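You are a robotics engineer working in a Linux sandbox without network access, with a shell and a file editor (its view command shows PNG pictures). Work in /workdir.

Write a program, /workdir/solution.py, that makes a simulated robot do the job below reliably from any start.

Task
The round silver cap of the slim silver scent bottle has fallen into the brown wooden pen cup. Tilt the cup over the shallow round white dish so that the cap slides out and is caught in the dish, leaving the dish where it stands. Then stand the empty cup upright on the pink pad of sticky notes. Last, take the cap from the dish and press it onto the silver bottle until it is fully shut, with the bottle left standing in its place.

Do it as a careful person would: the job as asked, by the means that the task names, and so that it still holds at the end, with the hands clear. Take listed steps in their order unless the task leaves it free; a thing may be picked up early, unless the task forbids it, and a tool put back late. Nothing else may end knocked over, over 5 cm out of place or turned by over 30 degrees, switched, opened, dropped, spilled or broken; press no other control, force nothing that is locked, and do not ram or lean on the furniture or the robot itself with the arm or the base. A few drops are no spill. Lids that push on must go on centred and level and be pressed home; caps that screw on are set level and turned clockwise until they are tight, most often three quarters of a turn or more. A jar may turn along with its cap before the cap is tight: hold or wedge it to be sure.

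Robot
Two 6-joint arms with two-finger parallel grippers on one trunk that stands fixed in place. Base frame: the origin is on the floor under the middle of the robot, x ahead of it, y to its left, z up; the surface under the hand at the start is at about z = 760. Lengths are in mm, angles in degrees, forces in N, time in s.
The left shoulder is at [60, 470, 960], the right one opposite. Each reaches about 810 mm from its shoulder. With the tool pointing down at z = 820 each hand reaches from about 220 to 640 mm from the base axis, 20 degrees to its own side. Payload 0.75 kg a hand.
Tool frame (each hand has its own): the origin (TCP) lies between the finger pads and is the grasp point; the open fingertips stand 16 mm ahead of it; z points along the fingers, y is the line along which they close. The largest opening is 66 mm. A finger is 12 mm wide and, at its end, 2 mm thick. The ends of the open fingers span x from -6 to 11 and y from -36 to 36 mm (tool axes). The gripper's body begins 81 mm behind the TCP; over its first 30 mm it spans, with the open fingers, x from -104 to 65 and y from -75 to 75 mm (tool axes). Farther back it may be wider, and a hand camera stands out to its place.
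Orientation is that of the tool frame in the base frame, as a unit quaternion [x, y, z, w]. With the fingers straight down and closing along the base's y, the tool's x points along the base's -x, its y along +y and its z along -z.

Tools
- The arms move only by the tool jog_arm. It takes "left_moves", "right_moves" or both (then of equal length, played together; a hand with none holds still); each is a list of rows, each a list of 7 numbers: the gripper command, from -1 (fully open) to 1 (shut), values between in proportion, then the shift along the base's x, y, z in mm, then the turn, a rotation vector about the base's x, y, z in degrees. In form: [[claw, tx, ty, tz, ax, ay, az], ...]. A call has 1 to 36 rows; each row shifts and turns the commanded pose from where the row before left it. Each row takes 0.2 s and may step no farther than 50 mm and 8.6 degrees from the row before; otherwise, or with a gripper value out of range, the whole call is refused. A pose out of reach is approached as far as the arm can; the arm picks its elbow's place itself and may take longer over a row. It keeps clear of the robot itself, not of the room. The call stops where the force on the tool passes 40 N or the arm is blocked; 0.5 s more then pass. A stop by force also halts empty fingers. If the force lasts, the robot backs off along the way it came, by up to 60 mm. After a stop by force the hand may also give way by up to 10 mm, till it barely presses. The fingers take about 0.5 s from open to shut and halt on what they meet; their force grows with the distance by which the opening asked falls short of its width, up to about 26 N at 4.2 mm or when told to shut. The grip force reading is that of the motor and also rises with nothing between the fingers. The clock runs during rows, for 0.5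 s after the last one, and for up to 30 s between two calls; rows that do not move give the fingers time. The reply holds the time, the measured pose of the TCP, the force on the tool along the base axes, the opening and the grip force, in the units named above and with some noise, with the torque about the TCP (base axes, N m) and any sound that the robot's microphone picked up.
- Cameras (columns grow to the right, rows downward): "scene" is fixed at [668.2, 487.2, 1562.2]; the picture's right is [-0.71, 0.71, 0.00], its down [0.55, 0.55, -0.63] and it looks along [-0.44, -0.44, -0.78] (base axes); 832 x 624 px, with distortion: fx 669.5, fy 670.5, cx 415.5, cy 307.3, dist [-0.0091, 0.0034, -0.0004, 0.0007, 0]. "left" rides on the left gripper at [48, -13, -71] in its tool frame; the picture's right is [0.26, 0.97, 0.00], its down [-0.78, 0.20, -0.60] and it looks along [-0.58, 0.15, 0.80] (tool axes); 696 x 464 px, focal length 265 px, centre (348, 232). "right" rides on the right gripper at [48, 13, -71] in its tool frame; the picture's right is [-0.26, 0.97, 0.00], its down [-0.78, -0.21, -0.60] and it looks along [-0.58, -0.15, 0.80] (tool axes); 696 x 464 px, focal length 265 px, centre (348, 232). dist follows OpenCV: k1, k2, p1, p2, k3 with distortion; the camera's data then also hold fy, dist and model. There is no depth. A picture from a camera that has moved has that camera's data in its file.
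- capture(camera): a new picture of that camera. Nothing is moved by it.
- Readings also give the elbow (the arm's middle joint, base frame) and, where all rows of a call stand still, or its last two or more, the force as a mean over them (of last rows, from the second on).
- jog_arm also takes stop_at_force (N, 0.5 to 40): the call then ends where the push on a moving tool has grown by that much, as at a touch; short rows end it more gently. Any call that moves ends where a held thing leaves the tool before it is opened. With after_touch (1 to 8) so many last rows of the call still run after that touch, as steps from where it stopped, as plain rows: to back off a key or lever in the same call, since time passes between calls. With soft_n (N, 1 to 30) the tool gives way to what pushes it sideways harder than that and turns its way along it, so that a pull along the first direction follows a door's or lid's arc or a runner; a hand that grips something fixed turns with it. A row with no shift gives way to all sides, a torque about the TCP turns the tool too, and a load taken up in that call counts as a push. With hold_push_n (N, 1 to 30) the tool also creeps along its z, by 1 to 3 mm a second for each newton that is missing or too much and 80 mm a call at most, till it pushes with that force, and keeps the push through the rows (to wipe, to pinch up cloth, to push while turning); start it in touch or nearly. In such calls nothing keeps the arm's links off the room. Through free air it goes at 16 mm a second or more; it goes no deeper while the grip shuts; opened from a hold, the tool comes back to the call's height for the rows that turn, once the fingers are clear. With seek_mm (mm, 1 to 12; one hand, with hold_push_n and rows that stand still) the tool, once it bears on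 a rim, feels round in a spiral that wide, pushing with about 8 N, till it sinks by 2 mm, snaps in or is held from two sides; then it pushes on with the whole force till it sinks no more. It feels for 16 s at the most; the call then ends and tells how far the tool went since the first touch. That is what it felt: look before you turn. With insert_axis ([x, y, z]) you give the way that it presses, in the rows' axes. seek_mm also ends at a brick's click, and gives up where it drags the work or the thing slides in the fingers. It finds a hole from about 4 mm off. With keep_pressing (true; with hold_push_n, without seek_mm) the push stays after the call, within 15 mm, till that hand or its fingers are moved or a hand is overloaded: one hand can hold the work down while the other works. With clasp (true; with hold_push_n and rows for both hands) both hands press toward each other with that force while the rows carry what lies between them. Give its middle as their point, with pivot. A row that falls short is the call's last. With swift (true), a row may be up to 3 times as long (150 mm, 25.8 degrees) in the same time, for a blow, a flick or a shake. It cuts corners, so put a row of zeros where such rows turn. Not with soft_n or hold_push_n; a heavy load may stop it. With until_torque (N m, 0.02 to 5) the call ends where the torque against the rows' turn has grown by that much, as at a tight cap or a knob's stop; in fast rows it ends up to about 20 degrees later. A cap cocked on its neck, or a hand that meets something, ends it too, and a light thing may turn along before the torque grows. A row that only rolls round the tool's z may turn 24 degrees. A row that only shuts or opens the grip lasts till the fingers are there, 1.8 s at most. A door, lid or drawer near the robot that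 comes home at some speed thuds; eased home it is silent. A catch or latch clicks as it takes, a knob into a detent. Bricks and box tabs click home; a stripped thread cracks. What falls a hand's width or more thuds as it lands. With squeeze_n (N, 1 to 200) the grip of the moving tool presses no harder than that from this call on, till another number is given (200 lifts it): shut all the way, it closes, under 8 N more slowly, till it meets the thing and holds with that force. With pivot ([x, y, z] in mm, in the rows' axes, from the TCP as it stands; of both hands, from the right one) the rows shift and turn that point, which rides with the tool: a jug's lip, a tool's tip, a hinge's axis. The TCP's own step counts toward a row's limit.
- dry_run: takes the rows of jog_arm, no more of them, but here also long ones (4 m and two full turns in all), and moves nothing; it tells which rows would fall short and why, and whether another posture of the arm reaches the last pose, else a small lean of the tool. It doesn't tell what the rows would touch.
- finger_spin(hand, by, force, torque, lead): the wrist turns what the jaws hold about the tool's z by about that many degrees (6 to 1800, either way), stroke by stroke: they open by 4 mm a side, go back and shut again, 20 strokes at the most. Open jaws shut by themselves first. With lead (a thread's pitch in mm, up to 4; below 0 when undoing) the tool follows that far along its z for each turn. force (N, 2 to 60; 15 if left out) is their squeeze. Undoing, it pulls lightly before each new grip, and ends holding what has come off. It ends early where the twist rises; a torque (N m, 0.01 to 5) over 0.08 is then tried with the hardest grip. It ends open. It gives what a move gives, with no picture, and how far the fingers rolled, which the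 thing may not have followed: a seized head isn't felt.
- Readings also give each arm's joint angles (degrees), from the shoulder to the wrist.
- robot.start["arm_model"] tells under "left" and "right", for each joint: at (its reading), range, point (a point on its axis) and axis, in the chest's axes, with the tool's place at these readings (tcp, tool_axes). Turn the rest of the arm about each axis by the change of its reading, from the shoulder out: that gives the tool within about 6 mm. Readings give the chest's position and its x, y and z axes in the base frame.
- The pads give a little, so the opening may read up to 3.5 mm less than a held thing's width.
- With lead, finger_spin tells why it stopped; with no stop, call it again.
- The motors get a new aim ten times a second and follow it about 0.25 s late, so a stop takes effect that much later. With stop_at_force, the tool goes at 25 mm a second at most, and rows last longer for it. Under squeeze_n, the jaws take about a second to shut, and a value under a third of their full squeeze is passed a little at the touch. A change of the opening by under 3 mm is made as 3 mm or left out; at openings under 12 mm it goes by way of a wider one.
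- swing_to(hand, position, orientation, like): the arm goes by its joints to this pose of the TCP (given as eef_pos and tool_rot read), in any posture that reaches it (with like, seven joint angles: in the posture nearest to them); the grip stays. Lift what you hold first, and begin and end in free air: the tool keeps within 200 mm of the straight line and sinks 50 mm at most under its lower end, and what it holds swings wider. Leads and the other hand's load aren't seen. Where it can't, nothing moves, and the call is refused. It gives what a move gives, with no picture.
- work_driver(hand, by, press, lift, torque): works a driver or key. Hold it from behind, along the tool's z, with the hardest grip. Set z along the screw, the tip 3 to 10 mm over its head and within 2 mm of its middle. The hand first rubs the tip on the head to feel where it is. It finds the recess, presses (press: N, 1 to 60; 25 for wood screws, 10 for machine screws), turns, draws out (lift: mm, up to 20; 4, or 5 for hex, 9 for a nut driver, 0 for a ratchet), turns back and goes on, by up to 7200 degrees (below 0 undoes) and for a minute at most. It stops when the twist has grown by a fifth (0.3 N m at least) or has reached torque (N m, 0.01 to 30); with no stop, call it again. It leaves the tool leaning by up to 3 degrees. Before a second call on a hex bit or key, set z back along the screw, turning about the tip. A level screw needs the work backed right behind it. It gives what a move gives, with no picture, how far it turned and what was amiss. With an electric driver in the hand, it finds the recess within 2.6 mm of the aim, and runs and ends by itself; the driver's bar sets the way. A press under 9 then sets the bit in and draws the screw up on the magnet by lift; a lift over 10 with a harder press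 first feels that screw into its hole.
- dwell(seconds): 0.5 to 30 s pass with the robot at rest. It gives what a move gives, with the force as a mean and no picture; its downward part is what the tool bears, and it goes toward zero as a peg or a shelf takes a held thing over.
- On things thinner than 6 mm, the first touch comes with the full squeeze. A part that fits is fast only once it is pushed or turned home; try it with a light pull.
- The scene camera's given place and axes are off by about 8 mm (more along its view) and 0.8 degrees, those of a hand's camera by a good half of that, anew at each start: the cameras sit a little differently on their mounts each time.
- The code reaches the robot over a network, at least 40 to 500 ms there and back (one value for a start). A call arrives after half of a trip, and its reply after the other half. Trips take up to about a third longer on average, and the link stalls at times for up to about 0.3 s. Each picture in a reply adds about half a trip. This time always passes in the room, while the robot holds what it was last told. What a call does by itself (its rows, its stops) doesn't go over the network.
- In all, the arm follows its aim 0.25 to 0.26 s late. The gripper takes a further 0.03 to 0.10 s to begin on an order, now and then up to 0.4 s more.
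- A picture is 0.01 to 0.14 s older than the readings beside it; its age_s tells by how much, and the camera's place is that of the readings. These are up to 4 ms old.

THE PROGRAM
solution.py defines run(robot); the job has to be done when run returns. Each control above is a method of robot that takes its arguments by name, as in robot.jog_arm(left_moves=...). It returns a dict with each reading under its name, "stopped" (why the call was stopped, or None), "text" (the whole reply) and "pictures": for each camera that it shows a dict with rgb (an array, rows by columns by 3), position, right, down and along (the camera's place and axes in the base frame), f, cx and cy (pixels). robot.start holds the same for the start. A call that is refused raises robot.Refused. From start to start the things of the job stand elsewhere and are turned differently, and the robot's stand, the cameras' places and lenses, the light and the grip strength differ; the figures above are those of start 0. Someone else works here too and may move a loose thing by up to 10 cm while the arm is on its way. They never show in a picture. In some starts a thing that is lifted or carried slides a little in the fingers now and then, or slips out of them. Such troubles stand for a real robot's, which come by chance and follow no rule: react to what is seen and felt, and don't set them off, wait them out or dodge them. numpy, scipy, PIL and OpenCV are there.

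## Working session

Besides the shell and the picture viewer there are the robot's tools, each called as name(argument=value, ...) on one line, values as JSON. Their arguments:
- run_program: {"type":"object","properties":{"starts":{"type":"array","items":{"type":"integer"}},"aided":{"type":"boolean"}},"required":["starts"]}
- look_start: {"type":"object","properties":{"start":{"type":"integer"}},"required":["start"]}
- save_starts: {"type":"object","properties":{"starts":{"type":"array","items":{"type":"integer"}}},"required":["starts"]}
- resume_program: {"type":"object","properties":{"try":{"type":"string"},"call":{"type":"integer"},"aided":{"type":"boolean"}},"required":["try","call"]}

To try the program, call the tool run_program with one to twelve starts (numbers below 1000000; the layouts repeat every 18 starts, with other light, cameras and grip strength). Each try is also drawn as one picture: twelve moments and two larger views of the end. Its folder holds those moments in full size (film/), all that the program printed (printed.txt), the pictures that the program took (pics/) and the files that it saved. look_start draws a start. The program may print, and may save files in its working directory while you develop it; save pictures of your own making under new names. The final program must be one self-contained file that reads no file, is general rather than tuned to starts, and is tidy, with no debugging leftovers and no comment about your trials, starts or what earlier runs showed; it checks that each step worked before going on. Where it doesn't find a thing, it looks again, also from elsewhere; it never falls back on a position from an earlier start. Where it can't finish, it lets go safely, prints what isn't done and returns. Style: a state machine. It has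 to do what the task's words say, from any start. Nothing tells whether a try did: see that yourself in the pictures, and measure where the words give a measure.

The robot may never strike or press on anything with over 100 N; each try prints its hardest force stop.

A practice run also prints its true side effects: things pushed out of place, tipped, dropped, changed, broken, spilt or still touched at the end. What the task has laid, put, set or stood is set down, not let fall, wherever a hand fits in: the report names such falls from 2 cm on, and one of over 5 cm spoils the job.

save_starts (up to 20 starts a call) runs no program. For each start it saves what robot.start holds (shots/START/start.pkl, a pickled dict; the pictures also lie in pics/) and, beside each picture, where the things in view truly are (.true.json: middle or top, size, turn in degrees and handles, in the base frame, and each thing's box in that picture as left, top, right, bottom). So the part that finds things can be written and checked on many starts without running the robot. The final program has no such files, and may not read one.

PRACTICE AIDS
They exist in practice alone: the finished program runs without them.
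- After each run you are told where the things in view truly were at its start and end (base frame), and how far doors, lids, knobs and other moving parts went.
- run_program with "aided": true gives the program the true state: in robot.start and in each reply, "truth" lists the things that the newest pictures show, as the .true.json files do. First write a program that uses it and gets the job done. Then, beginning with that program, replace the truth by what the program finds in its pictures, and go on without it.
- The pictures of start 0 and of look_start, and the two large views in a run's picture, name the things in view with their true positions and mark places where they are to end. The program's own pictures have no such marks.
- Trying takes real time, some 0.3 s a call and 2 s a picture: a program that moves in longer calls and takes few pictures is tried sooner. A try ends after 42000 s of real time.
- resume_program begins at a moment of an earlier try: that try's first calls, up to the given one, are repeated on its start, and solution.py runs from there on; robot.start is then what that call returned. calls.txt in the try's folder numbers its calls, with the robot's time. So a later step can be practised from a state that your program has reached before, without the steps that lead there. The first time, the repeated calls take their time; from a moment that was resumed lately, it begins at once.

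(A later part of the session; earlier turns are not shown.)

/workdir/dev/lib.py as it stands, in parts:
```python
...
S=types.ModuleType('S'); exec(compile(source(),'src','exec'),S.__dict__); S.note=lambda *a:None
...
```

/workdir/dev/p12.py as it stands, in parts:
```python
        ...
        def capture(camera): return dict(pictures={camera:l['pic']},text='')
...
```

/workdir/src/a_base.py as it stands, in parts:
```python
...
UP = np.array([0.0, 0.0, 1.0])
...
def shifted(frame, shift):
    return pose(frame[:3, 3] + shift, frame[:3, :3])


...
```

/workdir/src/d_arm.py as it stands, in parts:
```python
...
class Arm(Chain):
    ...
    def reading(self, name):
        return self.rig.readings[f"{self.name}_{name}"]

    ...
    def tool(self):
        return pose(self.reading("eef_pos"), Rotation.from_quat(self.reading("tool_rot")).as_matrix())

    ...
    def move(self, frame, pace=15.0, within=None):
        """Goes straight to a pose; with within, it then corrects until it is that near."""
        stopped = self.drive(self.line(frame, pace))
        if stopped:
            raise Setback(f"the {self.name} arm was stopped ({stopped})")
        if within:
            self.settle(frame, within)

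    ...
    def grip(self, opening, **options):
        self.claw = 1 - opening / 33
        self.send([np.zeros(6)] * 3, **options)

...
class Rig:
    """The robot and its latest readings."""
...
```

```bash
cd /workdir; awk '/-- take_cap/{p=1} p' runs/097_start703/dbg.txt | cut -c1-200 | head -190
```

```text
-- take_cap 76 205.0
77 cap <0.52/0.97 [314.3 148.6 783.9] h42 t88> 1.26 | cap [328.0, 169.0, 780.0] t90 dish [344.0, 154.0, 772.0] t0
77 other <0.92/0.97 [332.6 165.1 760.9] h11 t1> 1.31 | 
79 cap <0.55/1.00 [314.9 150.5 781.6] h42 t87> 1.27 | cap [328.0, 169.0, 780.0] t90 dish [344.0, 154.0, 772.0] t0
81 cap <0.55/1.00 [314.5 151.5 780.8] h41 t86> 1.28 | cap [328.0, 169.0, 780.0] t90 dish [344.0, 154.0, 772.0] t0
84 cap <0.57/1.00 [314.5 151.6 783. ] h43 t91> 1.33 | cap [328.0, 169.0, 780.0] t90 dish [344.0, 154.0, 772.0] t0
86 short [ 0.6 -0.2  0.6] [1.0, -2.0, 3.0] [-0.3  0.1 -0.7  0.   0.1 -0.1] | 
88 relaxed [ 1.1 -0.3  2.2] [1.5, -1.6, -7.3] | 
91 load <0.63/0.75 [318.1 150.3 818.7] h43 t90> [-1.8 -0.1  2.6] [-0.1 -0.5  0.2] 23.60 | cap [331.0, 168.0, 817.0] t90
91 purchase 3.03 | dish [344.0, 154.0, 772.0] t0
-- reach_bottle 91 224.2
91 plan left [ 72.  33.  97.  73. -32. -54.] spare 37 pitch 25 heading=-38 | 
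95 load <0.76/0.75 [333.8  -4.1 901. ] h-37 t17> [ 0.3  0.1 -0.3] [ 0.1 -0.9 -0.2] 23.60 | cap [339.0, -23.0, 923.0] t17
95 bottle <0.81/0.82 [361.8 -41.6 756. ] h-70 t4> [-30.6  44.5  28.5] | [-24.  43. 144.] t17 b0
-- post_watcher 95 235.1
95 plan right [ 34.   9. 129. -96. -36.  60.] spare 11 pitch 40  | 
100 post <0.61/1.00 [354.7 -58.3 765.1] h77 t1> | 
-- bring_cap_over 100 251.4
103 load <0.82/0.75 [364.6 -22.6 895.4] h-45 t21> [-1.   0.6  0.1] [-0.4 -0.1  0.8] 23.60 | cap [373.0, -43.0, 918.0] t20
103 bottle <0.80/0.62 [359.3 -45.7 754.9] h-68 t3> [ 3.2 28.2 23.9] | [ 10.  23. 139.] t20 b0
104 cross <0.45/0.79 [359.7 -29.9 903.4] h-39 t17> <0.62/1.00 [354.3 -58.6 764.9] h68 t1> -2.73 [ 5.1 26.3 23.9] | [ 10.  23. 139.] t20 b0
-- hook_cap 104 259.9
112 load <0.78/0.74 [363.7 -51.1 882.7] h-40 t20> [ 0.7 -0.3 -0.1] [ 0.1  0.6 -0.3] 23.60 | cap [371.0, -70.0, 906.0] t19
112 bottle <0.81/0.63 [355.6 -45.2 755.6] h-42 t5> [ 1.1  0.5 10.7] | [  8.  -4. 127.] t19 b0
113 cross <0.40/0.80 [357.8 -55.8 891. ] h-32 t16> <0.69/1.00 [354.4 -58.5 764.8] h70 t1> -2.21 [ 3.1 -0.6 10.7] | [  8.  -4. 127.] t19 b0
115 load <0.78/0.75 [360.4 -50.6 879.9] h-40 t21> [ 0.  -0.2 -0.2] [ 0.1  0.  -0.2] 23.60 | cap [369.0, -70.0, 903.0] t20
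115 bottle <0.73/0.65 [356.4 -44.5 756.2] h-52 t4> [-1.3  0.6  7.2] | [  6.  -4. 124.] t20 b0
116 cross <0.44/0.80 [354.8 -55.6 887.6] h-28 t17> <0.71/0.91 [354.4 -58.6 765. ] h70 t1> -1.19 [-0.2  0.   7.2] | [  6.  -4. 124.] t20 b0
126 load <0.76/0.74 [361.1 -51.2 870.9] h-40 t20> [0.4 0.1 0.2] [ 0.  -0.1 -0. ] 23.60 | cap [368.0, -71.0, 894.0] t20
    0.8,0.5,14.4(0) 0.1,-0.8,13.4(0) -3.5,0.0,10.7(0) -3.9,-0.5,7.2(0) -2.9,0.0,4.4(0) -1.5,-0.0,2.1(0) -1.2,0.0,2.4(2) -0.9,-0.3,3.2(4) -0.3,-0.4,2.7(4) 0.6,-0.3,0.8(3) 0.7,0.0,0.3(4) 0.7,0.4,-1.4(4)
126 hooked [ 0.5 -0.5 -1.8] [0. 0. 0.] | [  5.  -5. 115.] t20 b0
-- lift_cap_off 126 287.2
128 load <0.80/0.75 [365.9 -57.4 889.4] h-40 t20> [-0.5  0.1  0.1] [-0.1  0.2  0.3] 23.60 | cap [374.0, -77.0, 912.0] t20
128 bottle <0.94/0.51 [357.8 -45.8 757.2] h-63 t3> [ 5.7 -6.6 15.5] | [ 11. -11. 133.] t20 b0
129 cross <0.47/0.80 [360.1 -70.1 897.5] h-37 t18> <0.67/1.00 [354.4 -58.6 764.8] h70 t1> -1.82 [ 7.3 -7.4 15.5] | [ 11. -11. 133.] t20 b0
-- hook_cap 129 289.8
138 load <0.79/0.74 [364.  -52.6 885.1] h-41 t19> [ 0.6 -0.   0.1] [ 0.   0.1 -0.1] 23.60 | cap [371.0, -72.0, 908.0] t19
138 bottle <0.77/0.58 [354.4 -43.6 757.8] h-46 t4> [ 3.5 -2.6 10.9] | [  8.  -6. 129.] t19 b0
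139 cross <0.45/0.79 [358.8 -60.2 893.2] h-39 t15> <0.68/1.00 [354.5 -58.5 764.8] h71 t1> -1.28 [ 4.6 -3.2 10.9] | [  8.  -6. 129.] t19 b0
141 load <0.79/0.75 [361.1 -51.2 880.2] h-41 t20> [ 0.1 -0.7 -0.6] [ 0.1 -0.  -0.1] 23.60 | cap [369.0, -71.0, 903.0] t20
141 bottle <0.72/0.64 [354.5 -44.  757.4] h-48 t4> [ 0.8 -0.8  6.3] | [  6.  -5. 124.] t20 b0
142 cross <0.52/0.80 [355.9 -62.3 888.8] h-44 t19> <0.69/0.91 [354.4 -58.6 765. ] h71 t1> -1.85 [ 2.4 -1.7  6.3] | [  6.  -5. 124.] t20 b0
153 load <0.78/0.74 [358.3 -48.8 868.2] h-41 t20> [-0.6  0.6  0.5] [-0.1 -0.6  0.2] 23.60 | cap [365.0, -69.0, 891.0] t20
    -0.2,0.5,13.5(0) -2.0,-0.8,10.9(0) -1.9,-0.6,6.3(0) -1.7,-0.9,4.9(0) -1.0,-0.7,4.1(0) -0.2,-0.5,2.9(0) 0.3,-0.7,3.2(2) 0.2,0.0,0.5(1) 0.4,0.1,0.4(2) 0.4,1.1,-2.0(1) 0.2,1.0,-3.2(1) -0.3,0.9,-4.9(1
153 hooked [-0.3  0.7 -5.7] [ 1.  -0.8  0. ] | [  3.  -3. 112.] t20 b1
-- level_cap 153 319.1
154 level [-1.1  0.3 -6.1] | [  1.  -2. 110.] t16 b3
155 level [-0.7 -0.4 -5.8] | [  0.  -2. 109.] t13 b3
158 level [-0.1  0.1 -6.5] | [ -2.   0. 107.] t8 b4
161 level [-0.3  0.4 -8.5] | [ -2.   0. 104.] t1 b5
162 load <0.64/0.74 [359.1 -49.6 865.8] h-77 t2> [-0.8  0.1  0.5] [-0.1 -2.8  0.3] 23.60 | cap [354.0, -66.0, 884.0] t0
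162 bottle <0.69/0.44 [366.7 -48.3 762.8] h-140 t3> [ -3.1   2.4 -13.6] | [ -3.   0. 104.] t0 b5
163 cross <0.46/0.75 [346.3 -61.7 869.1] h83 t1> <0.62/0.61 [350.4 -57.5 765.1] h127 t1> -3.57 [  0.    0.7 -13.6] | [ -3.   0. 105.] t1 b3
-- reach_top 168 347.4
168 plan right [54. 30. 79.  0. 67.  0.] spare 49 pitch 86  | 
-- press_cap 173 365.4
174 capped <0.87/0.85 [365.9 -55.  761.5] h-131 t2> | [  0.   0. 107.] t0 b0
176 capped <0.85/0.96 [366.3 -56.6 760. ] h-143 t2> | [  0.   0. 107.] t0 b0
178 capped <0.84/0.94 [366.1 -56.4 760. ] h-141 t2> | [  0.   0. 107.] t0 b0
180 push [ 0.1 -0.   4.2] [1.0, 1.7, 5.7] | [  0.   0. 107.] t0 b0
181 push [-0.1 -0.6  1.5] [2.4, 2.7, 6.5] | [  0.   0. 107.] t0 b0
182 push [-0.  -0.1  0.7] [1.9, 2.2, 6.2] | [  0.   1. 107.] t0 b0
183 push [0.7 0.7 0.7] [10.0, 11.2, 14.4] | [  0.   0. 107.] t0 b0
184 push [1.  1.1 0.8] [9.8, 11.4, 15.5] | [  1.   1. 107.] t1 b1
185 push [0.9 1.1 0.8] [9.3, 11.1, 17.8] | [  1.   1. 107.] t1 b1
186 push [0.4 0.4 0.7] [8.9, 11.7, 18.6] | [  0.   0. 107.] t0 b0
187 push [0.5 0.6 0.8] [9.3, 9.7, 20.6] | [  0.   0. 107.] t0 b0
188 push [0.7 0.8 0.9] [7.2, 10.1, 21.7] | [  1.   0. 107.] t0 b0
189 push [-0.1 -0.1  0.9] [8.7, 9.9, 22.2] | [  0.   0. 106.] t0 b0
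190 push [-0.   0.1  1. ] [7.4, 9.8, 24.1] | [  0.   0. 107.] t0 b0
191 push [0.2 0.4 1. ] [6.7, 7.1, 24.8] | [  0.   0. 107.] t0 b0
192 push [0.5 0.7 1. ] [7.7, 10.0, 26.2] | [  1.   0. 107.] t0 b0
193 push [1.  1.3 1.2] [8.1, 10.9, 28.2] | [  0.   1. 107.] t1 b1
194 push [0.7 1.  1.2] [8.0, 11.2, 29.8] | [  0.   1. 107.] t1 b1
195 push [0.2 0.5 1.1] [8.9, 12.1, 30.5] | [  1.   0. 107.] t0 b0
196 push [0.2 0.4 1.1] [9.4, 12.2, 33.3] | [  1.   0. 107.] t0 b0
197 lift [-0.1 -0.   1. ] [-0.5, -1.6, 23.3] | [  0.   0. 106.] t0 b0
198 lift [-0.4 -0.7  1. ] [-4.5, -4.4, 18.0] | [  0.   0. 107.] t0 b0
199 lift [-2.2 -1.4  1.2] [-7.6, -11.5, 12.8] | [ -1.   0. 107.] t1 b1
200 lift [-2.  -1.1  1.2] [-8.5, -9.9, 11.4] | [ -1.   0. 107.] t1 b1
201 lift [-2.1 -1.5  1.1] [-8.7, -10.3, 7.8] | [ -1.  -1. 107.] t1 b1
202 lift [-1.4 -1.6  0.9] [-10.0, -12.1, 5.0] | [ -1.   0. 107.] t1 b1
203 lift [-1.7 -2.1  0.8] [-10.8, -13.4, 2.3] | [ -1.  -1. 107.] t1 b1
204 lift [-1.4 -2.   0.8] [-12.6, -15.6, -1.2] | [ -1.  -1. 107.] t1 b1
205 lift [-0.8 -1.1  3.8] [-12.4, -16.1, -3.6] | [  0.   0. 107.] t0 b0
206 lift [-0.3 -0.3  7.4] [-13.2, -15.9, -4.4] | [  0.   0. 107.] t0 b0
-- press_cap 207 410.0
208 capped <0.86/0.94 [366.  -55.8 760.2] h-134 t2> | [  0.   0. 107.] t0 b0
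211 capped <0.87/0.98 [366.8 -56.6 759.9] h-144 t2> | [  0.   0. 107.] t0 b0
213 capped <0.86/0.96 [366.5 -56.  760.4] h-141 t2> | [  0.   0. 107.] t0 b0
215 push [-0.3 -0.4  3.9] [1.7, 0.7, 6.2] | [  0.   0. 107.] t0 b0
216 push [-0.7 -0.7  0.9] [2.2, 1.9, 7.0] | [  0.   0. 107.] t0 b0
217 push [-0.3 -0.4  0.3] [-1.4, -3.7, 7.1] | [  0.   0. 107.] t0 b0
218 push [0.3 0.1 0.5] [1.0, 0.6, 12.2] | [  0.   1. 107.] t0 b0
219 push [1.  1.3 0.6] [8.1, 9.5, 16.2] | [  1.   1. 107.] t1 b1
220 push [1.  1.1 0.7] [8.4, 12.3, 17.7] | [  1.   0. 107.] t1 b1
221 push [0.8 0.9 0.7] [8.2, 10.5, 20.1] | [  0.   0. 107.] t1 b1
222 push [0.4 0.4 0.5] [8.2, 10.2, 20.4] | [  0.   1. 107.] t0 b0
223 push [0.1 0.1 0.5] [8.1, 9.4, 22.1] | [  0.   1. 107.] t0 b0
224 push [0.1 0.1 0.5] [8.5, 9.0, 23.1] | [  0.   1. 107.] t0 b0
225 push [0.6 0.7 0.6] [7.5, 9.7, 25.9] | [  0.   0. 107.] t1 b1
226 push [0.6 0.8 0.7] [8.0, 9.5, 25.7] | [  0.   0. 107.] t1 b1
227 push [0.5 0.6 0.7] [8.6, 10.3, 27.0] | [  0.   0. 107.] t1 b1
228 push [0.6 1.  1.1] [10.0, 11.9, 29.6] | [  1.   1. 107.] t1 b1
229 push [1.3 1.1 1. ] [9.5, 10.7, 31.0] | [  1.   1. 107.] t1 b1
230 push [1.3 1.6 1.1] [9.6, 11.2, 32.8] | [  1.   1. 107.] t1 b1
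231 push [0.2 0.5 1. ] [10.0, 12.5, 35.3] | [  0.   0. 107.] t1 b0
232 lift [-0.2 -0.   0.9] [5.3, 5.3, 27.7] | [  0.   0. 107.] t0 b0
233 lift [-0.6 -0.3  0.6] [4.9, 3.3, 23.1] | [  0.   0. 106.] t0 b0
234 lift [-2.7 -2.5  1. ] [-5.6, -10.2, 15.3] | [ -1.  -1. 107.] t1 b1
235 lift [-2.3 -1.7  0.8] [-8.4, -11.1, 11.0] | [ -1.  -1. 107.] t1 b1
236 lift [-2.3 -1.9  0.7] [-7.3, -9.7, 8.8] | [ -1.  -1. 107.] t1 b1
237 lift [-2.1 -1.7  0.6] [-9.3, -12.8, 5.5] | [ -1.  -1. 107.] t1 b1
238 lift [-2.2 -1.8  0.5] [-10.5, -13.8, 2.8] | [ -1.  -1. 107.] t1 b1
239 lift [-1.9 -1.2  0.2] [-11.9, -15.3, -2.1] | [  0.  -1. 107.] t1 b1
240 lift [-1.3 -0.7  3. ] [-12.5, -16.9, -3.1] | [ -1.   0. 107.] t0 b0
241 lift [-1.4 -0.9  4.4] [-10.4, -15.0, -3.4] | [  0.   0. 107.] t0 b0
-- press_cap 242 455.3
243 capped <0.84/0.96 [367.1 -54.5 760.2] h-138 t2> | [  0.   0. 107.] t0 b0
248 capped <0.83/0.96 [366.8 -54.4 760.1] h-137 t2> | [  0.   0. 107.] t0 b0
250 capped <0.84/0.92 [367.5 -54.7 759.5] h-144 t2> | [  0.   0. 107.] t0 b0
253 push [1.2 0.7 6.2] [-7.1, -10.0, 0.4] | [  0.   0. 107.] t0 b0
254 push [1.9 2.  6.3] [0.2, 1.4, 5.1] | [  0.   0. 107.] t0 b0
255 push [1.4 0.6 2. ] [2.4, 6.0, 3.8] | [  0.   0. 107.] t0 b0
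256 push [1.4 1.  1.6] [4.2, 6.8, 8.6] | [  0.   1. 107.] t0 b0
257 push [1.4 1.  1.7] [10.6, 13.1, 12.9] | [  0.   1. 107.] t0 b0
258 push [1.4 1.  1.7] [10.9, 12.3, 15.1] | [  0.   1. 107.] t0 b0
259 push [1.2 0.7 1.7] [9.6, 11.7, 16.1] | [  0.   0. 106.] t0 b0
260 push [1.1 0.6 1.8] [9.5, 12.3, 17.9] | [  0.   0. 106.] t0 b0
261 push [1.1 0.6 1.8] [9.9, 11.2, 18.7] | [  0.   0. 106.] t0 b0
262 push [1.  0.5 1.9] [10.2, 12.5, 19.2] | [  0.   0. 106.] t0 b0
263 push [1.  0.5 1.9] [9.5, 10.5, 20.9] | [  0.   0. 106.] t0 b0
264 push [0.9 0.2 1.6] [9.5, 11.5, 22.0] | [  0.   0. 106.] t0 b0
265 push [0.9 0.3 1.7] [8.1, 9.9, 23.1] | [  0.   0. 106.] t0 b0
266 push [0.8 0.2 1.7] [9.3, 10.8, 24.0] | [  0.   0. 106.] t0 b0
267 push [0.9 0.3 1.7] [8.1, 10.0, 26.3] | [  0.   0. 107.] t0 b0
268 push [0.8 0.3 1.8] [9.9, 10.7, 28.0] | [  0.   0. 106.] t0 b0
269 push [0.7 0.2 1.8] [11.0, 11.1, 29.8] | [  0.   0. 106.] t0 b0
270 push [0.8 0.5 1.8] [9.2, 11.6, 32.5] | [  0.   0. 107.] t0 b0
271 push [0.7 1.2 2.1] [11.0, 11.8, 33.3] | [  0.   0. 107.] t0 b0
272 lift [0.5 1.  2.1] [9.7, 9.4, 29.0] | [  0.   0. 107.] t0 b0
273 lift [-0.2 -0.1  2. ] [5.6, 5.1, 21.3] | [ -1.   0. 107.] t0 b0
274 lift [-2.6 -2.1  2.1] [-5.9, -10.7, 13.0] | [ -2.  -2. 107.] t2 b2
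275 lift [-3.4 -2.5  2.1] [-7.3, -11.4, 12.2] | [ -1.  -1. 107.] t2 b2
276 lift [-2.2 -0.9  1.8] [-7.8, -12.2, 7.5] | [ -2.  -1. 107.] t2 b1
277 lift [-2.5 -1.3  1.8] [-9.4, -12.1, 5.0] | [ -2.  -1. 107.] t2 b2
278 lift [-2.7 -2.4  1.9] [-10.9, -13.7, 1.9] | [ -2.  -1. 107.] t2 b2
279 lift [-2.1 -2.3  1.6] [-11.8, -15.9, -1.5] | [ -2.  -1. 107.] t2 b2
280 lift [-1.4 -1.7  3.9] [-13.1, -15.6, -3.4] | [  0.   0. 107.] t0 b0
281 lift [-0.6 -0.2  7.8] [-12.5, -16.1, -3.0] | [  0.   1. 107.] t0 b0
-- press_cap 282 505.5
283 capped <0.88/0.98 [367.5 -55.1 760.5] h-149 t2> | [  0.   0. 107.] t0 b0
287 capped <0.84/0.95 [367.3 -54.4 759.8] h-139 t2> | [  0.   0. 107.] t0 b0
289 capped <0.84/0.91 [367.8 -54.2 759.6] h-143 t2> | [  0.   0. 107.] t0 b0
291 push [-0.2 -0.5  4.8] [1.6, 2.5, 6.9] | [  0.   0. 107.] t0 b0
292 push [ 0.  -0.3  2.9] [2.5, 1.9, 5.8] | [  0.   0. 107.] t0 b0
293 push [-0.1 -0.2  1.1] [0.1, 0.4, 8.1] | [  0.   0. 106.] t0 b0
294 push [0.1 0.2 1.1] [4.8, 3.3, 13.4] | [  0.   0. 107.] t0 b0
295 push [0.6 1.3 1.4] [8.9, 11.3, 15.6] | [  1.   1. 107.] t1 b1
296 push [0.3 0.9 1.4] [8.9, 11.0, 17.8] | [  1.   1. 107.] t1 b1
297 push [0.6 1.3 1.5] [9.0, 10.4, 19.3] | [  0.   1. 107.] t1 b1
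298 push [0.6 1.3 1.5] [7.7, 10.1, 20.2] | [  0.   1. 107.] t1 b1
299 push [0.  0.6 1.3] [8.5, 10.1, 21.7] | [  1.   1. 107.] t0 b0
300 push [-0.3  0.3  1.3] [8.1, 9.4, 22.7] | [  0.   0. 107.] t0 b0
301 push [-0.1  0.5  1.3] [4.8, 6.5, 22.4] | [  1.   0. 107.] t0 b0
302 push [0.4 1.1 1.5] [7.9, 9.2, 25.5] | [  0.   1. 107.] t1 b1
303 push [0.8 1.4 1.8] [7.7, 9.9, 27.7] | [  0.   0. 107.] t1 b1
304 push [0.2 0.6 1.4] [7.1, 10.5, 29.7] | [  0.   1. 107.] t0 b0
305 push [0.5 1.  1.5] [7.3, 10.9, 31.0] | [  0.   0. 107.] t1 b1
306 push [0.5 1.3 1.9] [8.0, 11.0, 32.7] | [  0.   0. 107.] t1 b1
307 push [0.5 1.3 1.9] [8.2, 11.9, 33.2] | [  0.   0. 107.] t1 b1
308 lift [0.1 0.8 1.8] [7.5, 8.6, 28.0] | [  0.   0. 107.] t0 b0
309 lift [-0.1 -0.3  1.6] [5.2, 5.3, 22.6] | [ -1.   0. 106.] t0 b0
310 lift [-1.3 -1.9  1.6] [-2.9, -3.8, 18.2] | [ -1.   0. 107.] t1 b1
311 lift [-2.9 -3.4  1.5] [-8.4, -11.1, 11.2] | [ -1.  -2. 107.] t2 b2
312 lift [-2.2 -2.6  1.6] [-8.7, -13.1, 6.8] | [ -2.  -1. 107.] t2 b1
313 lift [-1.8 -2.1  1.5] [-9.6, -13.0, 4.3] | [ -1.  -1. 107.] t1 b1
314 lift [-1.8 -2.   1.2] [-11.0, -14.5, 1.6] | [ -1.  -1. 107.] t1 b1
315 lift [-1.6 -1.8  1.2] [-12.3, -15.6, -3.0] | [ -1.  -1. 107.] t1 b1
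316 lift [-0.9 -0.9  4.4] [-12.5, -15.5, -4.0] | [  0.   0. 107.] t0 b0
-- press_cap 317 550.1
318 capped <0.86/0.99 [368.3 -54.5 760.9] h-153 t2> | [  0.   0. 107.] t0 b0
322 capped <0.92/1.00 [367.6 -53.9 760.2] h-137 t2> | [  0.   0. 107.] t0 b0
324 capped <0.85/0.96 [367.1 -54.1 760.1] h-140 t2> | [  0.   0. 107.] t0 b0
326 push [-0.2  0.7  5.3] [0.8, 3.1, 5.9] | [  0.   0. 107.] t0 b0
327 push [-0.4  0.7  3.3] [1.2, 2.3, 6.2] | [  0.   0. 107.] t0 b0
328 push [-0.2  0.1  0.6] [7.4, 11.0, 13.2] | [  0.   0. 107.] t0 b0
329 push [0.2 0.6 0.7] [9.7, 14.1, 14.4] | [  0.   0. 107.] t1 b0
330 push [0.3 0.7 0.7] [9.3, 15.0, 15.4] | [  0.   0. 107.] t1 b1
331 push [0.1 0.6 0.8] [8.7, 12.2, 17.6] | [  0.   0. 107.] t1 b0
```

View /workdir/runs/097_start703/film.png

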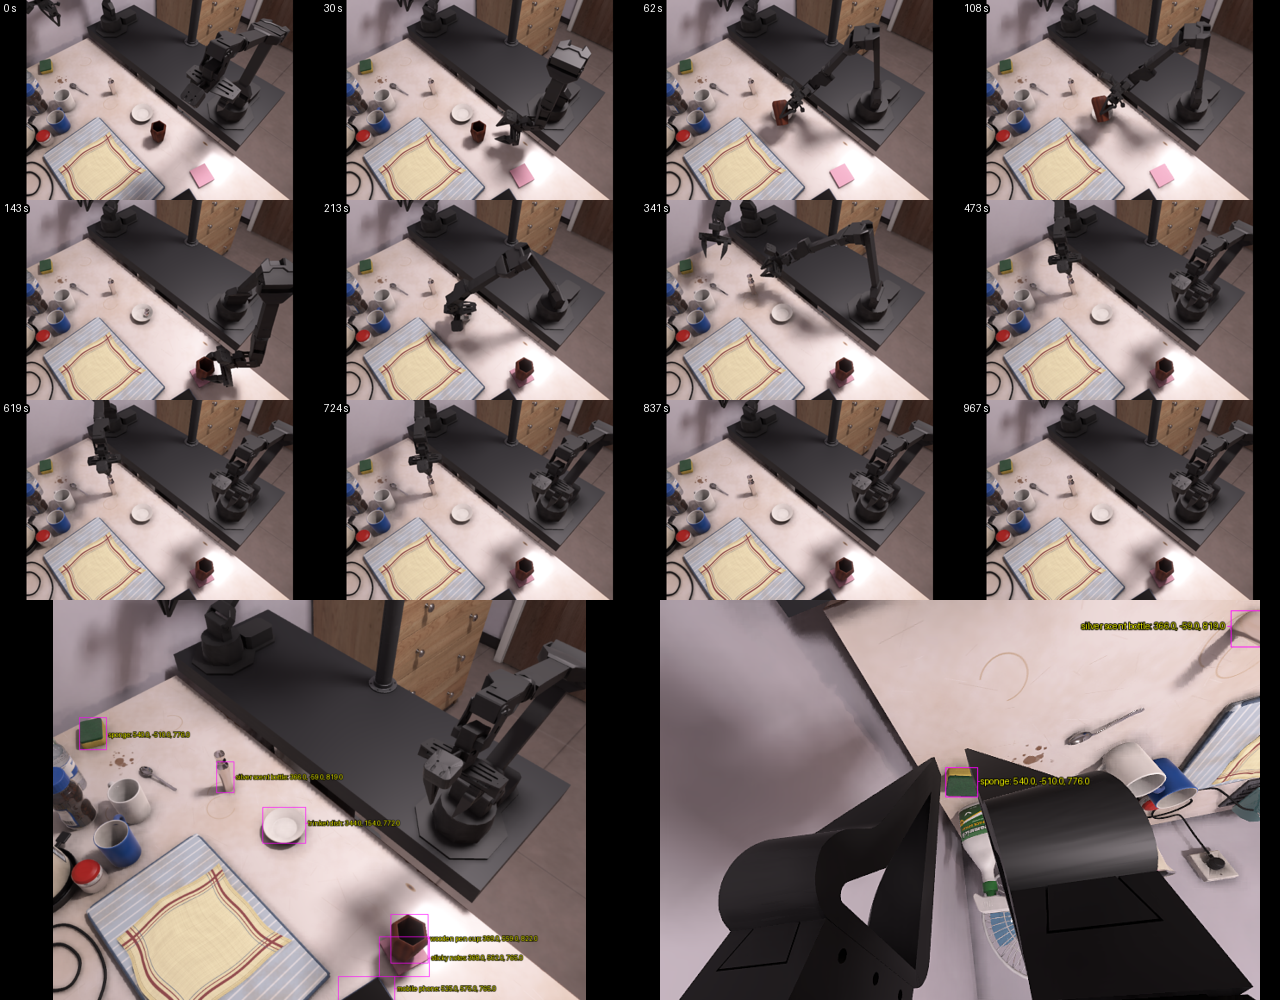

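```bash
cd /workdir; grep -n "\[call" runs/097_start703/dbg.txt | cut -c1-250; echo; for s in 700 701 705; do echo == $s; awk '/-- level_cap/{p=1} p' runs/097_start$s/dbg.txt | grep -v " lift \| plan " | cut -c1-150; done
```

```text
31:   [call 39 jog_arm None ['heard: thud'] ]
49:   [call 60 jog_arm stopped in row 5 (left hand): the force on the tool changed by as much as was asked; the commanded pose now lies on the row's line, as far along as the tool got [] ]
423:   [call 532 jog_arm stopped in row 1 (right hand): the force on the tool passed its limit at 40 N (the readings are from after the stop); the commanded pose is now the measured one [] ]

== 700
-- level_cap 153 292.4
154 level [-3.2 -0.3 -9.3] | [  1.  -3. 109.] t14 b3
155 level [-2.1 -0.8 -8.6] | [  0.  -3. 110.] t9 b3
156 level [-1.6 -0.5 -9.9] | [ -1.  -2. 109.] t5 b3
157 level [ -2.3  -0.7 -10.9] | [ -3.  -1. 108.] t1 b4
158 load <0.73/0.74 [ 424.9 -122.2  868.4] h34 t6> [-0.8  0.4  0.5] [ 0.   0.6 -0.1] 23.20 | cap [412.0, -139.0, 888.0] t1
158 bottle <0.61/0.49 [ 424.8 -127.5  762.1] h75 t3> [ -1.7  -1.2 -10.3] | [ -3.  -1. 108.] t1 b4
159 cross <0.59/0.64 [ 400.2 -138.5  862.1] h10 t2> <0.57/0.71 [ 404.6 -132.7  753.3] h-172 t1> -0.17 [ -1.5  -1.3 -10.3] | [ -3.  -1. 109.] t1 b4
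-- reach_top 164 316.4
-- press_cap 169 336.1
170 capped <0.82/0.89 [ 428.8 -144.   759.5] h140 t3> | [  0.   0. 108.] t0 b0
172 capped <0.83/0.98 [ 428.8 -144.6  756.7] h129 t3> | [  0.   0. 108.] t0 b0
174 capped <0.79/0.93 [ 428.4 -143.7  756.7] h134 t3> | [  0.   0. 108.] t0 b0
176 push [-0.6  0.5  3.8] [3.3, 1.8, 6.1] | [  0.   0. 108.] t0 b0
177 push [-0.5  0.6  2.4] [3.2, 1.6, 6.1] | [  0.   0. 108.] t0 b0
178 push [0.  1.1 1.9] [7.5, 6.2, 11.1] | [  0.   0. 108.] t1 b0
179 push [0.6 1.9 2.1] [12.2, 11.4, 14.7] | [  0.   1. 108.] t1 b0
180 push [0.2 1.7 2.1] [10.6, 11.0, 16.8] | [  0.   1. 108.] t1 b0
181 push [0.1 1.5 2. ] [11.5, 10.8, 18.3] | [  0.   1. 107.] t1 b0
182 push [-0.1  1.   2. ] [10.1, 10.5, 19.4] | [  1.   1. 107.] t1 b0
183 push [0.  1.2 2. ] [10.3, 10.4, 20.4] | [  1.   1. 107.] t1 b0
184 push [-0.3  1.1  1.9] [9.2, 11.7, 22.5] | [  1.   1. 107.] t1 b0
185 push [0.4 1.7 1.8] [8.7, 11.1, 23.1] | [  0.   1. 107.] t2 b0
   [call 186 jog_arm None ['heard: snap'] ]
186 push [-0.1  1.6  1.1] [9.2, 11.1, 24.3] | [  0.   1. 106.] t2 b0
-- finish 194 369.8
196 moved [] | cup [306.0, 371.0, 822.0] t0 dish [355.0, 47.0, 772.0] t0 pad [302.0, 380.0, 765.0] t0 bottle [420.0, -136.0, 819.0] t0 cap [420.0, -13
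Done: tilting the cap out of the cup into the dish
Done: standing the cup on the pad
Done: pressing the cap home on the bottle
== 701
-- level_cap 168 365.7
169 level [-1.  -1.7 -7.3] | [  3.  -2. 109.] t13 b1
170 level [-1.3  1.2 -7.9] | [  2.   0. 109.] t9 b1
171 level [-1.6 -0.4 -8.6] | [  1.  -1. 109.] t5 b1
172 level [-0.6 -0.  -9.7] | [  0.  -1. 108.] t1 b0
173 load <0.83/0.70 [ 416.6 -117.8  868.4] h170 t1> [ 0.2 -0.4 -0.1] [ 0.6 -0.4 -0.7] 23.10 | cap [420.0, -123.0, 887.0] t1
173 bottle <0.82/0.48 [ 418.9 -114.9  761.9] h-94 t2> [ -2.    1.1 -10.2] | [  0.  -1. 108.] t1 b0
174 cross <0.53/0.56 [ 438.1 -121.2  881. ] h48 t6> <0.68/0.64 [ 431.9 -128.9  775.4] h34 t4> -1.84 [ -0.3   0.5 -10.2] | [  0.  -1. 108.] t1 b0
-- reach_top 178 389.0
-- press_cap 180 396.0
181 capped <0.87/1.00 [ 422.5 -118.4  761.4] h-160 t1> | [  0.   0. 108.] t0 b0
184 capped <0.81/1.00 [ 422.7 -118.3  762.3] h-155 t1> | [  0.   0. 108.] t0 b0
189 capped <0.81/0.98 [ 423.2 -118.   762.2] h-156 t2> | [  0.   0. 108.] t0 b0
191 push [-0.5  0.5  3.6] [2.4, 1.2, 5.0] | [  0.   0. 108.] t0 b0
192 push [-0.6  0.4  2.1] [2.5, 0.7, 6.1] | [  0.   0. 108.] t0 b0
193 push [-0.7  0.3  0.5] [0.4, 0.1, 6.0] | [  0.   0. 108.] t0 b0
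194 push [-0.4  0.2 -1.9] [2.1, 1.4, 5.4] | [  0.   0. 108.] t0 b0
195 push [ 0.1  0.7 -2. ] [1.5, 2.1, 8.4] | [  0.   1. 108.] t0 b0
196 push [ 0.5  1.4 -2.1] [5.6, 6.8, 11.3] | [  1.   1. 108.] t1 b1
   [call 197 jog_arm None ['heard: snap'] ]
197 push [ 0.9  1.6 -3.3] [9.0, 8.4, 13.0] | [  0.   0. 107.] t1 b1
-- finish 204 427.3
206 moved [] | cup [463.0, 234.0, 822.0] t0 dish [472.0, -9.0, 772.0] t0 pad [457.0, 238.0, 765.0] t0 bottle [420.0, -122.0, 819.0] t0 cap [420.0, -12
Done: tilting the cap out of the cup into the dish
Done: standing the cup on the pad
Done: pressing the cap home on the bottle
== 705
-- level_cap 155 341.3
156 level [-2.7 -2.3 -8.2] | [  2.   2. 111.] t12 b1
157 level [-3.  -0.5 -8.5] | [  1.   2. 111.] t8 b0
158 level [-2.6 -1.7 -9.7] | [  1.   1. 110.] t4 b0
160 level [ -3.6  -0.4 -11.6] | [  0.   0. 108.] t0 b0
161 load <0.75/0.78 [ 463.1 -176.7  873.9] h174 t3> [-1.  -1.1  0.2] [ 0.  -0.2 -0.2] 23.80 | cap [470.0, -177.0, 887.0] t0
161 bottle <0.79/0.45 [ 467.5 -179.4  769.3] h117 t2> [ -2.2  -1.6 -12.2] | [  0.   0. 108.] t0 b0
162 cross <0.53/0.81 [ 472.  -173.6  861.7] h-42 t2> <0.67/0.71 [ 470.5 -177.7  755.2] h-22 t2> -2.69 [ -0.1  -0.  -12.2] | [  0.   0. 108.] t0 b0
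-- reach_top 166 368.8
-- press_cap 170 382.6
171 capped <0.86/1.00 [ 477.8 -174.6  763.1] h-179 t3> | [  0.   1. 108.] t0 b0
174 capped <0.84/1.00 [ 477.1 -173.7  763.2] h-170 t3> | [  0.   1. 108.] t0 b0
177 capped <0.82/0.97 [ 476.9 -173.8  763.3] h-171 t3> | [  0.   1. 108.] t0 b0
179 push [-0.3 -0.3  3.3] [3.1, 1.0, 5.9] | [  0.   1. 108.] t0 b0
180 push [-0.4 -0.3  1.5] [2.3, 0.0, 6.7] | [  0.   1. 108.] t0 b0
181 push [-0.4 -0.3 -0.3] [3.1, 0.7, 5.6] | [  0.   1. 108.] t0 b0
182 push [-0.  -0.2 -1.7] [2.1, 1.9, 5.9] | [  0.   1. 108.] t0 b0
183 push [ 0.9  0.6 -1.7] [1.9, 1.2, 8.3] | [  0.   0. 108.] t1 b0
184 push [ 1.4  0.9 -1.8] [4.9, 4.2, 10.3] | [  1.   1. 108.] t1 b0
185 push [ 1.8  1.2 -1.8] [9.6, 6.9, 15.5] | [  1.   1. 108.] t1 b1
186 push [ 1.4  1.  -1.8] [8.6, 5.2, 15.4] | [  1.   1. 108.] t1 b0
187 push [ 0.2  1.2 -2.3] [9.0, 5.7, 16.4] | [  0.   1. 107.] t2 b0
188 push [ 0.4  1.3 -2.4] [8.1, 6.5, 18.4] | [  0.   1. 107.] t3 b0
   [call 189 jog_arm None ['heard: snap'] ]
189 push [ 0.3  1.  -2.7] [8.2, 6.1, 20.3] | [  0.   0. 107.] t2 b0
-- finish 197 419.5
199 moved [] | cup [446.0, 291.0, 822.0] t0 dish [466.0, -8.0, 772.0] t0 pad [443.0, 295.0, 765.0] t0 bottle [471.0, -178.0, 819.0] t0 cap [471.0, -17
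Done: tilting the cap out of the cup into the dish
Done: standing the cup on the pad
Done: pressing the cap home on the bottle
```

```bash
cd /workdir; for d in runs/0[6-9]*; do [ -f $d/dbg.txt ] && echo $(grep -c "^-- press_cap" $d/dbg.txt) $(grep -c "heard: snap" $d/dbg.txt); done | sort -n | uniq -c; grep -h "capture" runs/*/dbg.txt | head; cat > solution.py <<'EOF'
import sys; sys.path.insert(0,'/workdir/dev')
from lib import *
def run(robot):
    rig=S.Rig(robot); arm=rig.arms[1]
    def tell():
        r=robot.capture(camera='right')
        print(arm.tool[:3,3],arm.reading('force'),arm.opening,[(t['name'][-6:],t['centre'],t.get('tilt')) for t in r['truth'] if t['name'] in('silver scent bottle','silver bottle cap')])
    arm.grip(50); tell()
    arm.move(shifted(arm.tool,-UP*58),5,within=2); tell()
    arm.grip(0); tell()
    arm.move(shifted(arm.tool,UP*20),3); tell()
    r=robot.capture(camera='scene'); print([(t['name'][-6:],t['centre'],t.get('tilt')) for t in r['truth'] if t['name'] in('silver scent bottle','silver bottle cap')])
EOF
```

```text
     61 1 1
      1 13 0
```

resume_program(try="097_start703", call=207, aided=true)

```text
start 703: the program ran to its end; ended at 423 s after 10 calls; force stops 0; side effects: chrome scent/cap is still touched; picture: runs/098_start703/film.png
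truly, at the start (base frame, mm): wooden pen cup middle [376.0, 305.0, 812.0], turned 68.0 degrees; trinket dish middle [344.0, 154.0, 772.0], turned 90.0 degrees; sticky notes middle [368.0, 562.0, 765.0], turned 72.0 degrees; silver scent bottle middle [363.0, -66.0, 819.0], turned -52.0 degrees; spray bottle trigger middle [664.0, -474.0, 985.0], turned to -0.0 degrees (shut 0.0, open 20.0); sponge middle [540.0, -510.0, 776.0]; lid middle [670.0, -360.0, 970.0], turned -90.0 degrees; spray bottle middle [670.0, -510.0, 895.0], turned -80.0 degrees; water bottle middle [670.0, -360.0, 866.0], turned -90.0 degrees; teaspoon middle [490.0, -220.0, 767.0], turned -78.0 degrees; lid middle [705.0, -250.0, 913.0], turned 35.0 degrees; silver bottle cap middle [376.0, 305.0, 787.0], turned 68.0 degrees; mug middle [595.0, -180.0, 807.0], turned -80.0 degrees; desk fan vanes middle [825.0, -431.0, 1025.0], turned to 0.0 degrees (shut 0.0, open 180.0); coffee jar middle [705.0, -250.0, 841.0], turned 35.0 degrees
truly, at the end (base frame, mm): wooden pen cup middle [369.0, 559.0, 822.0], turned 76.0 degrees; trinket dish middle [344.0, 154.0, 772.0], turned 90.0 degrees; sticky notes middle [368.0, 562.0, 765.0], turned 72.0 degrees; silver scent bottle middle [364.0, -64.0, 837.0], turned -51.0 degrees; silver bottle cap middle [364.0, -64.0, 903.0], turned 179.0 degrees; teaspoon middle [490.0, -220.0, 767.0], turned -78.0 degrees; mug middle [595.0, -180.0, 807.0], turned -80.0 degrees; mug middle [665.0, -80.0, 807.0], turned -125.0 degrees; lid middle [705.0, -250.0, 913.0], turned 35.0 degrees; coffee jar middle [705.0, -250.0, 841.0], turned 35.0 degrees; dial middle [765.0, -50.0, 808.0], turned to 0.0 degrees (shut 0.0, open 355.0); kitchen timer middle [765.0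, -50.0, 777.0], turned -90.0 degrees; water bottle middle [670.0, -360.0, 866.0], turned -90.0 degrees; kettle switch middle [763.0, -187.0, 798.0], turned to 0.0 degrees (shut 0.0, open 14.0); mobile phone middle [525.0, 575.0, 765.0], turned 76.0 degrees
truly, parts that move: spray bottle trigger turns from 0 (shut) to 20 (open) degrees: -0 at the start, -0 to -0 on the way, -0 at the end; desk fan vanes turns from 0 (shut) to 180 (open) degrees: 0 at the start, 0 to 0 on the way, 0 at the end; dial turns from 0 (shut) to 355 (open) degrees: 0 at the start, 0 to 0 on the way, 0 at the end; iron heat dial turns from 0 (shut) to 270 (open) degrees: 0 at the start, 0 to 0 on the way, 0 at the end; kettle switch turns from 0 (shut) to 14 (open) degrees: 0 at the start, 0 to 0 on the way, 0 at the end
[362.1 -58.8 945.9] [7.4, 12.2, -1.4] 50.4 [('bottle', [362.0, -65.0, 819.0], 0), ('le cap', [362.0, -65.0, 886.0], 0)]
[361.7 -59.6 888.7] [-13.3, -16.1, -1.3] 50.4 [('bottle', [362.0, -65.0, 819.0], 0), ('le cap', [362.0, -65.0, 886.0], 0)]
[361.9 -59.6 888.3] [-9.6, -13.6, 0.0] 22.4 [('bottle', [363.0, -65.0, 819.0], 0), ('le cap', [363.0, -66.0, 886.0], 0)]
[363.  -58.2 905.9] [1.4, 1.9, -10.8] 22.4 [('bottle', [364.0, -64.0, 837.0], 0), ('le cap', [364.0, -64.0, 903.0], 0)]
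[('bottle', [364.0, -64.0, 837.0], 0), ('le cap', [364.0, -64.0, 903.0], 0)]
```

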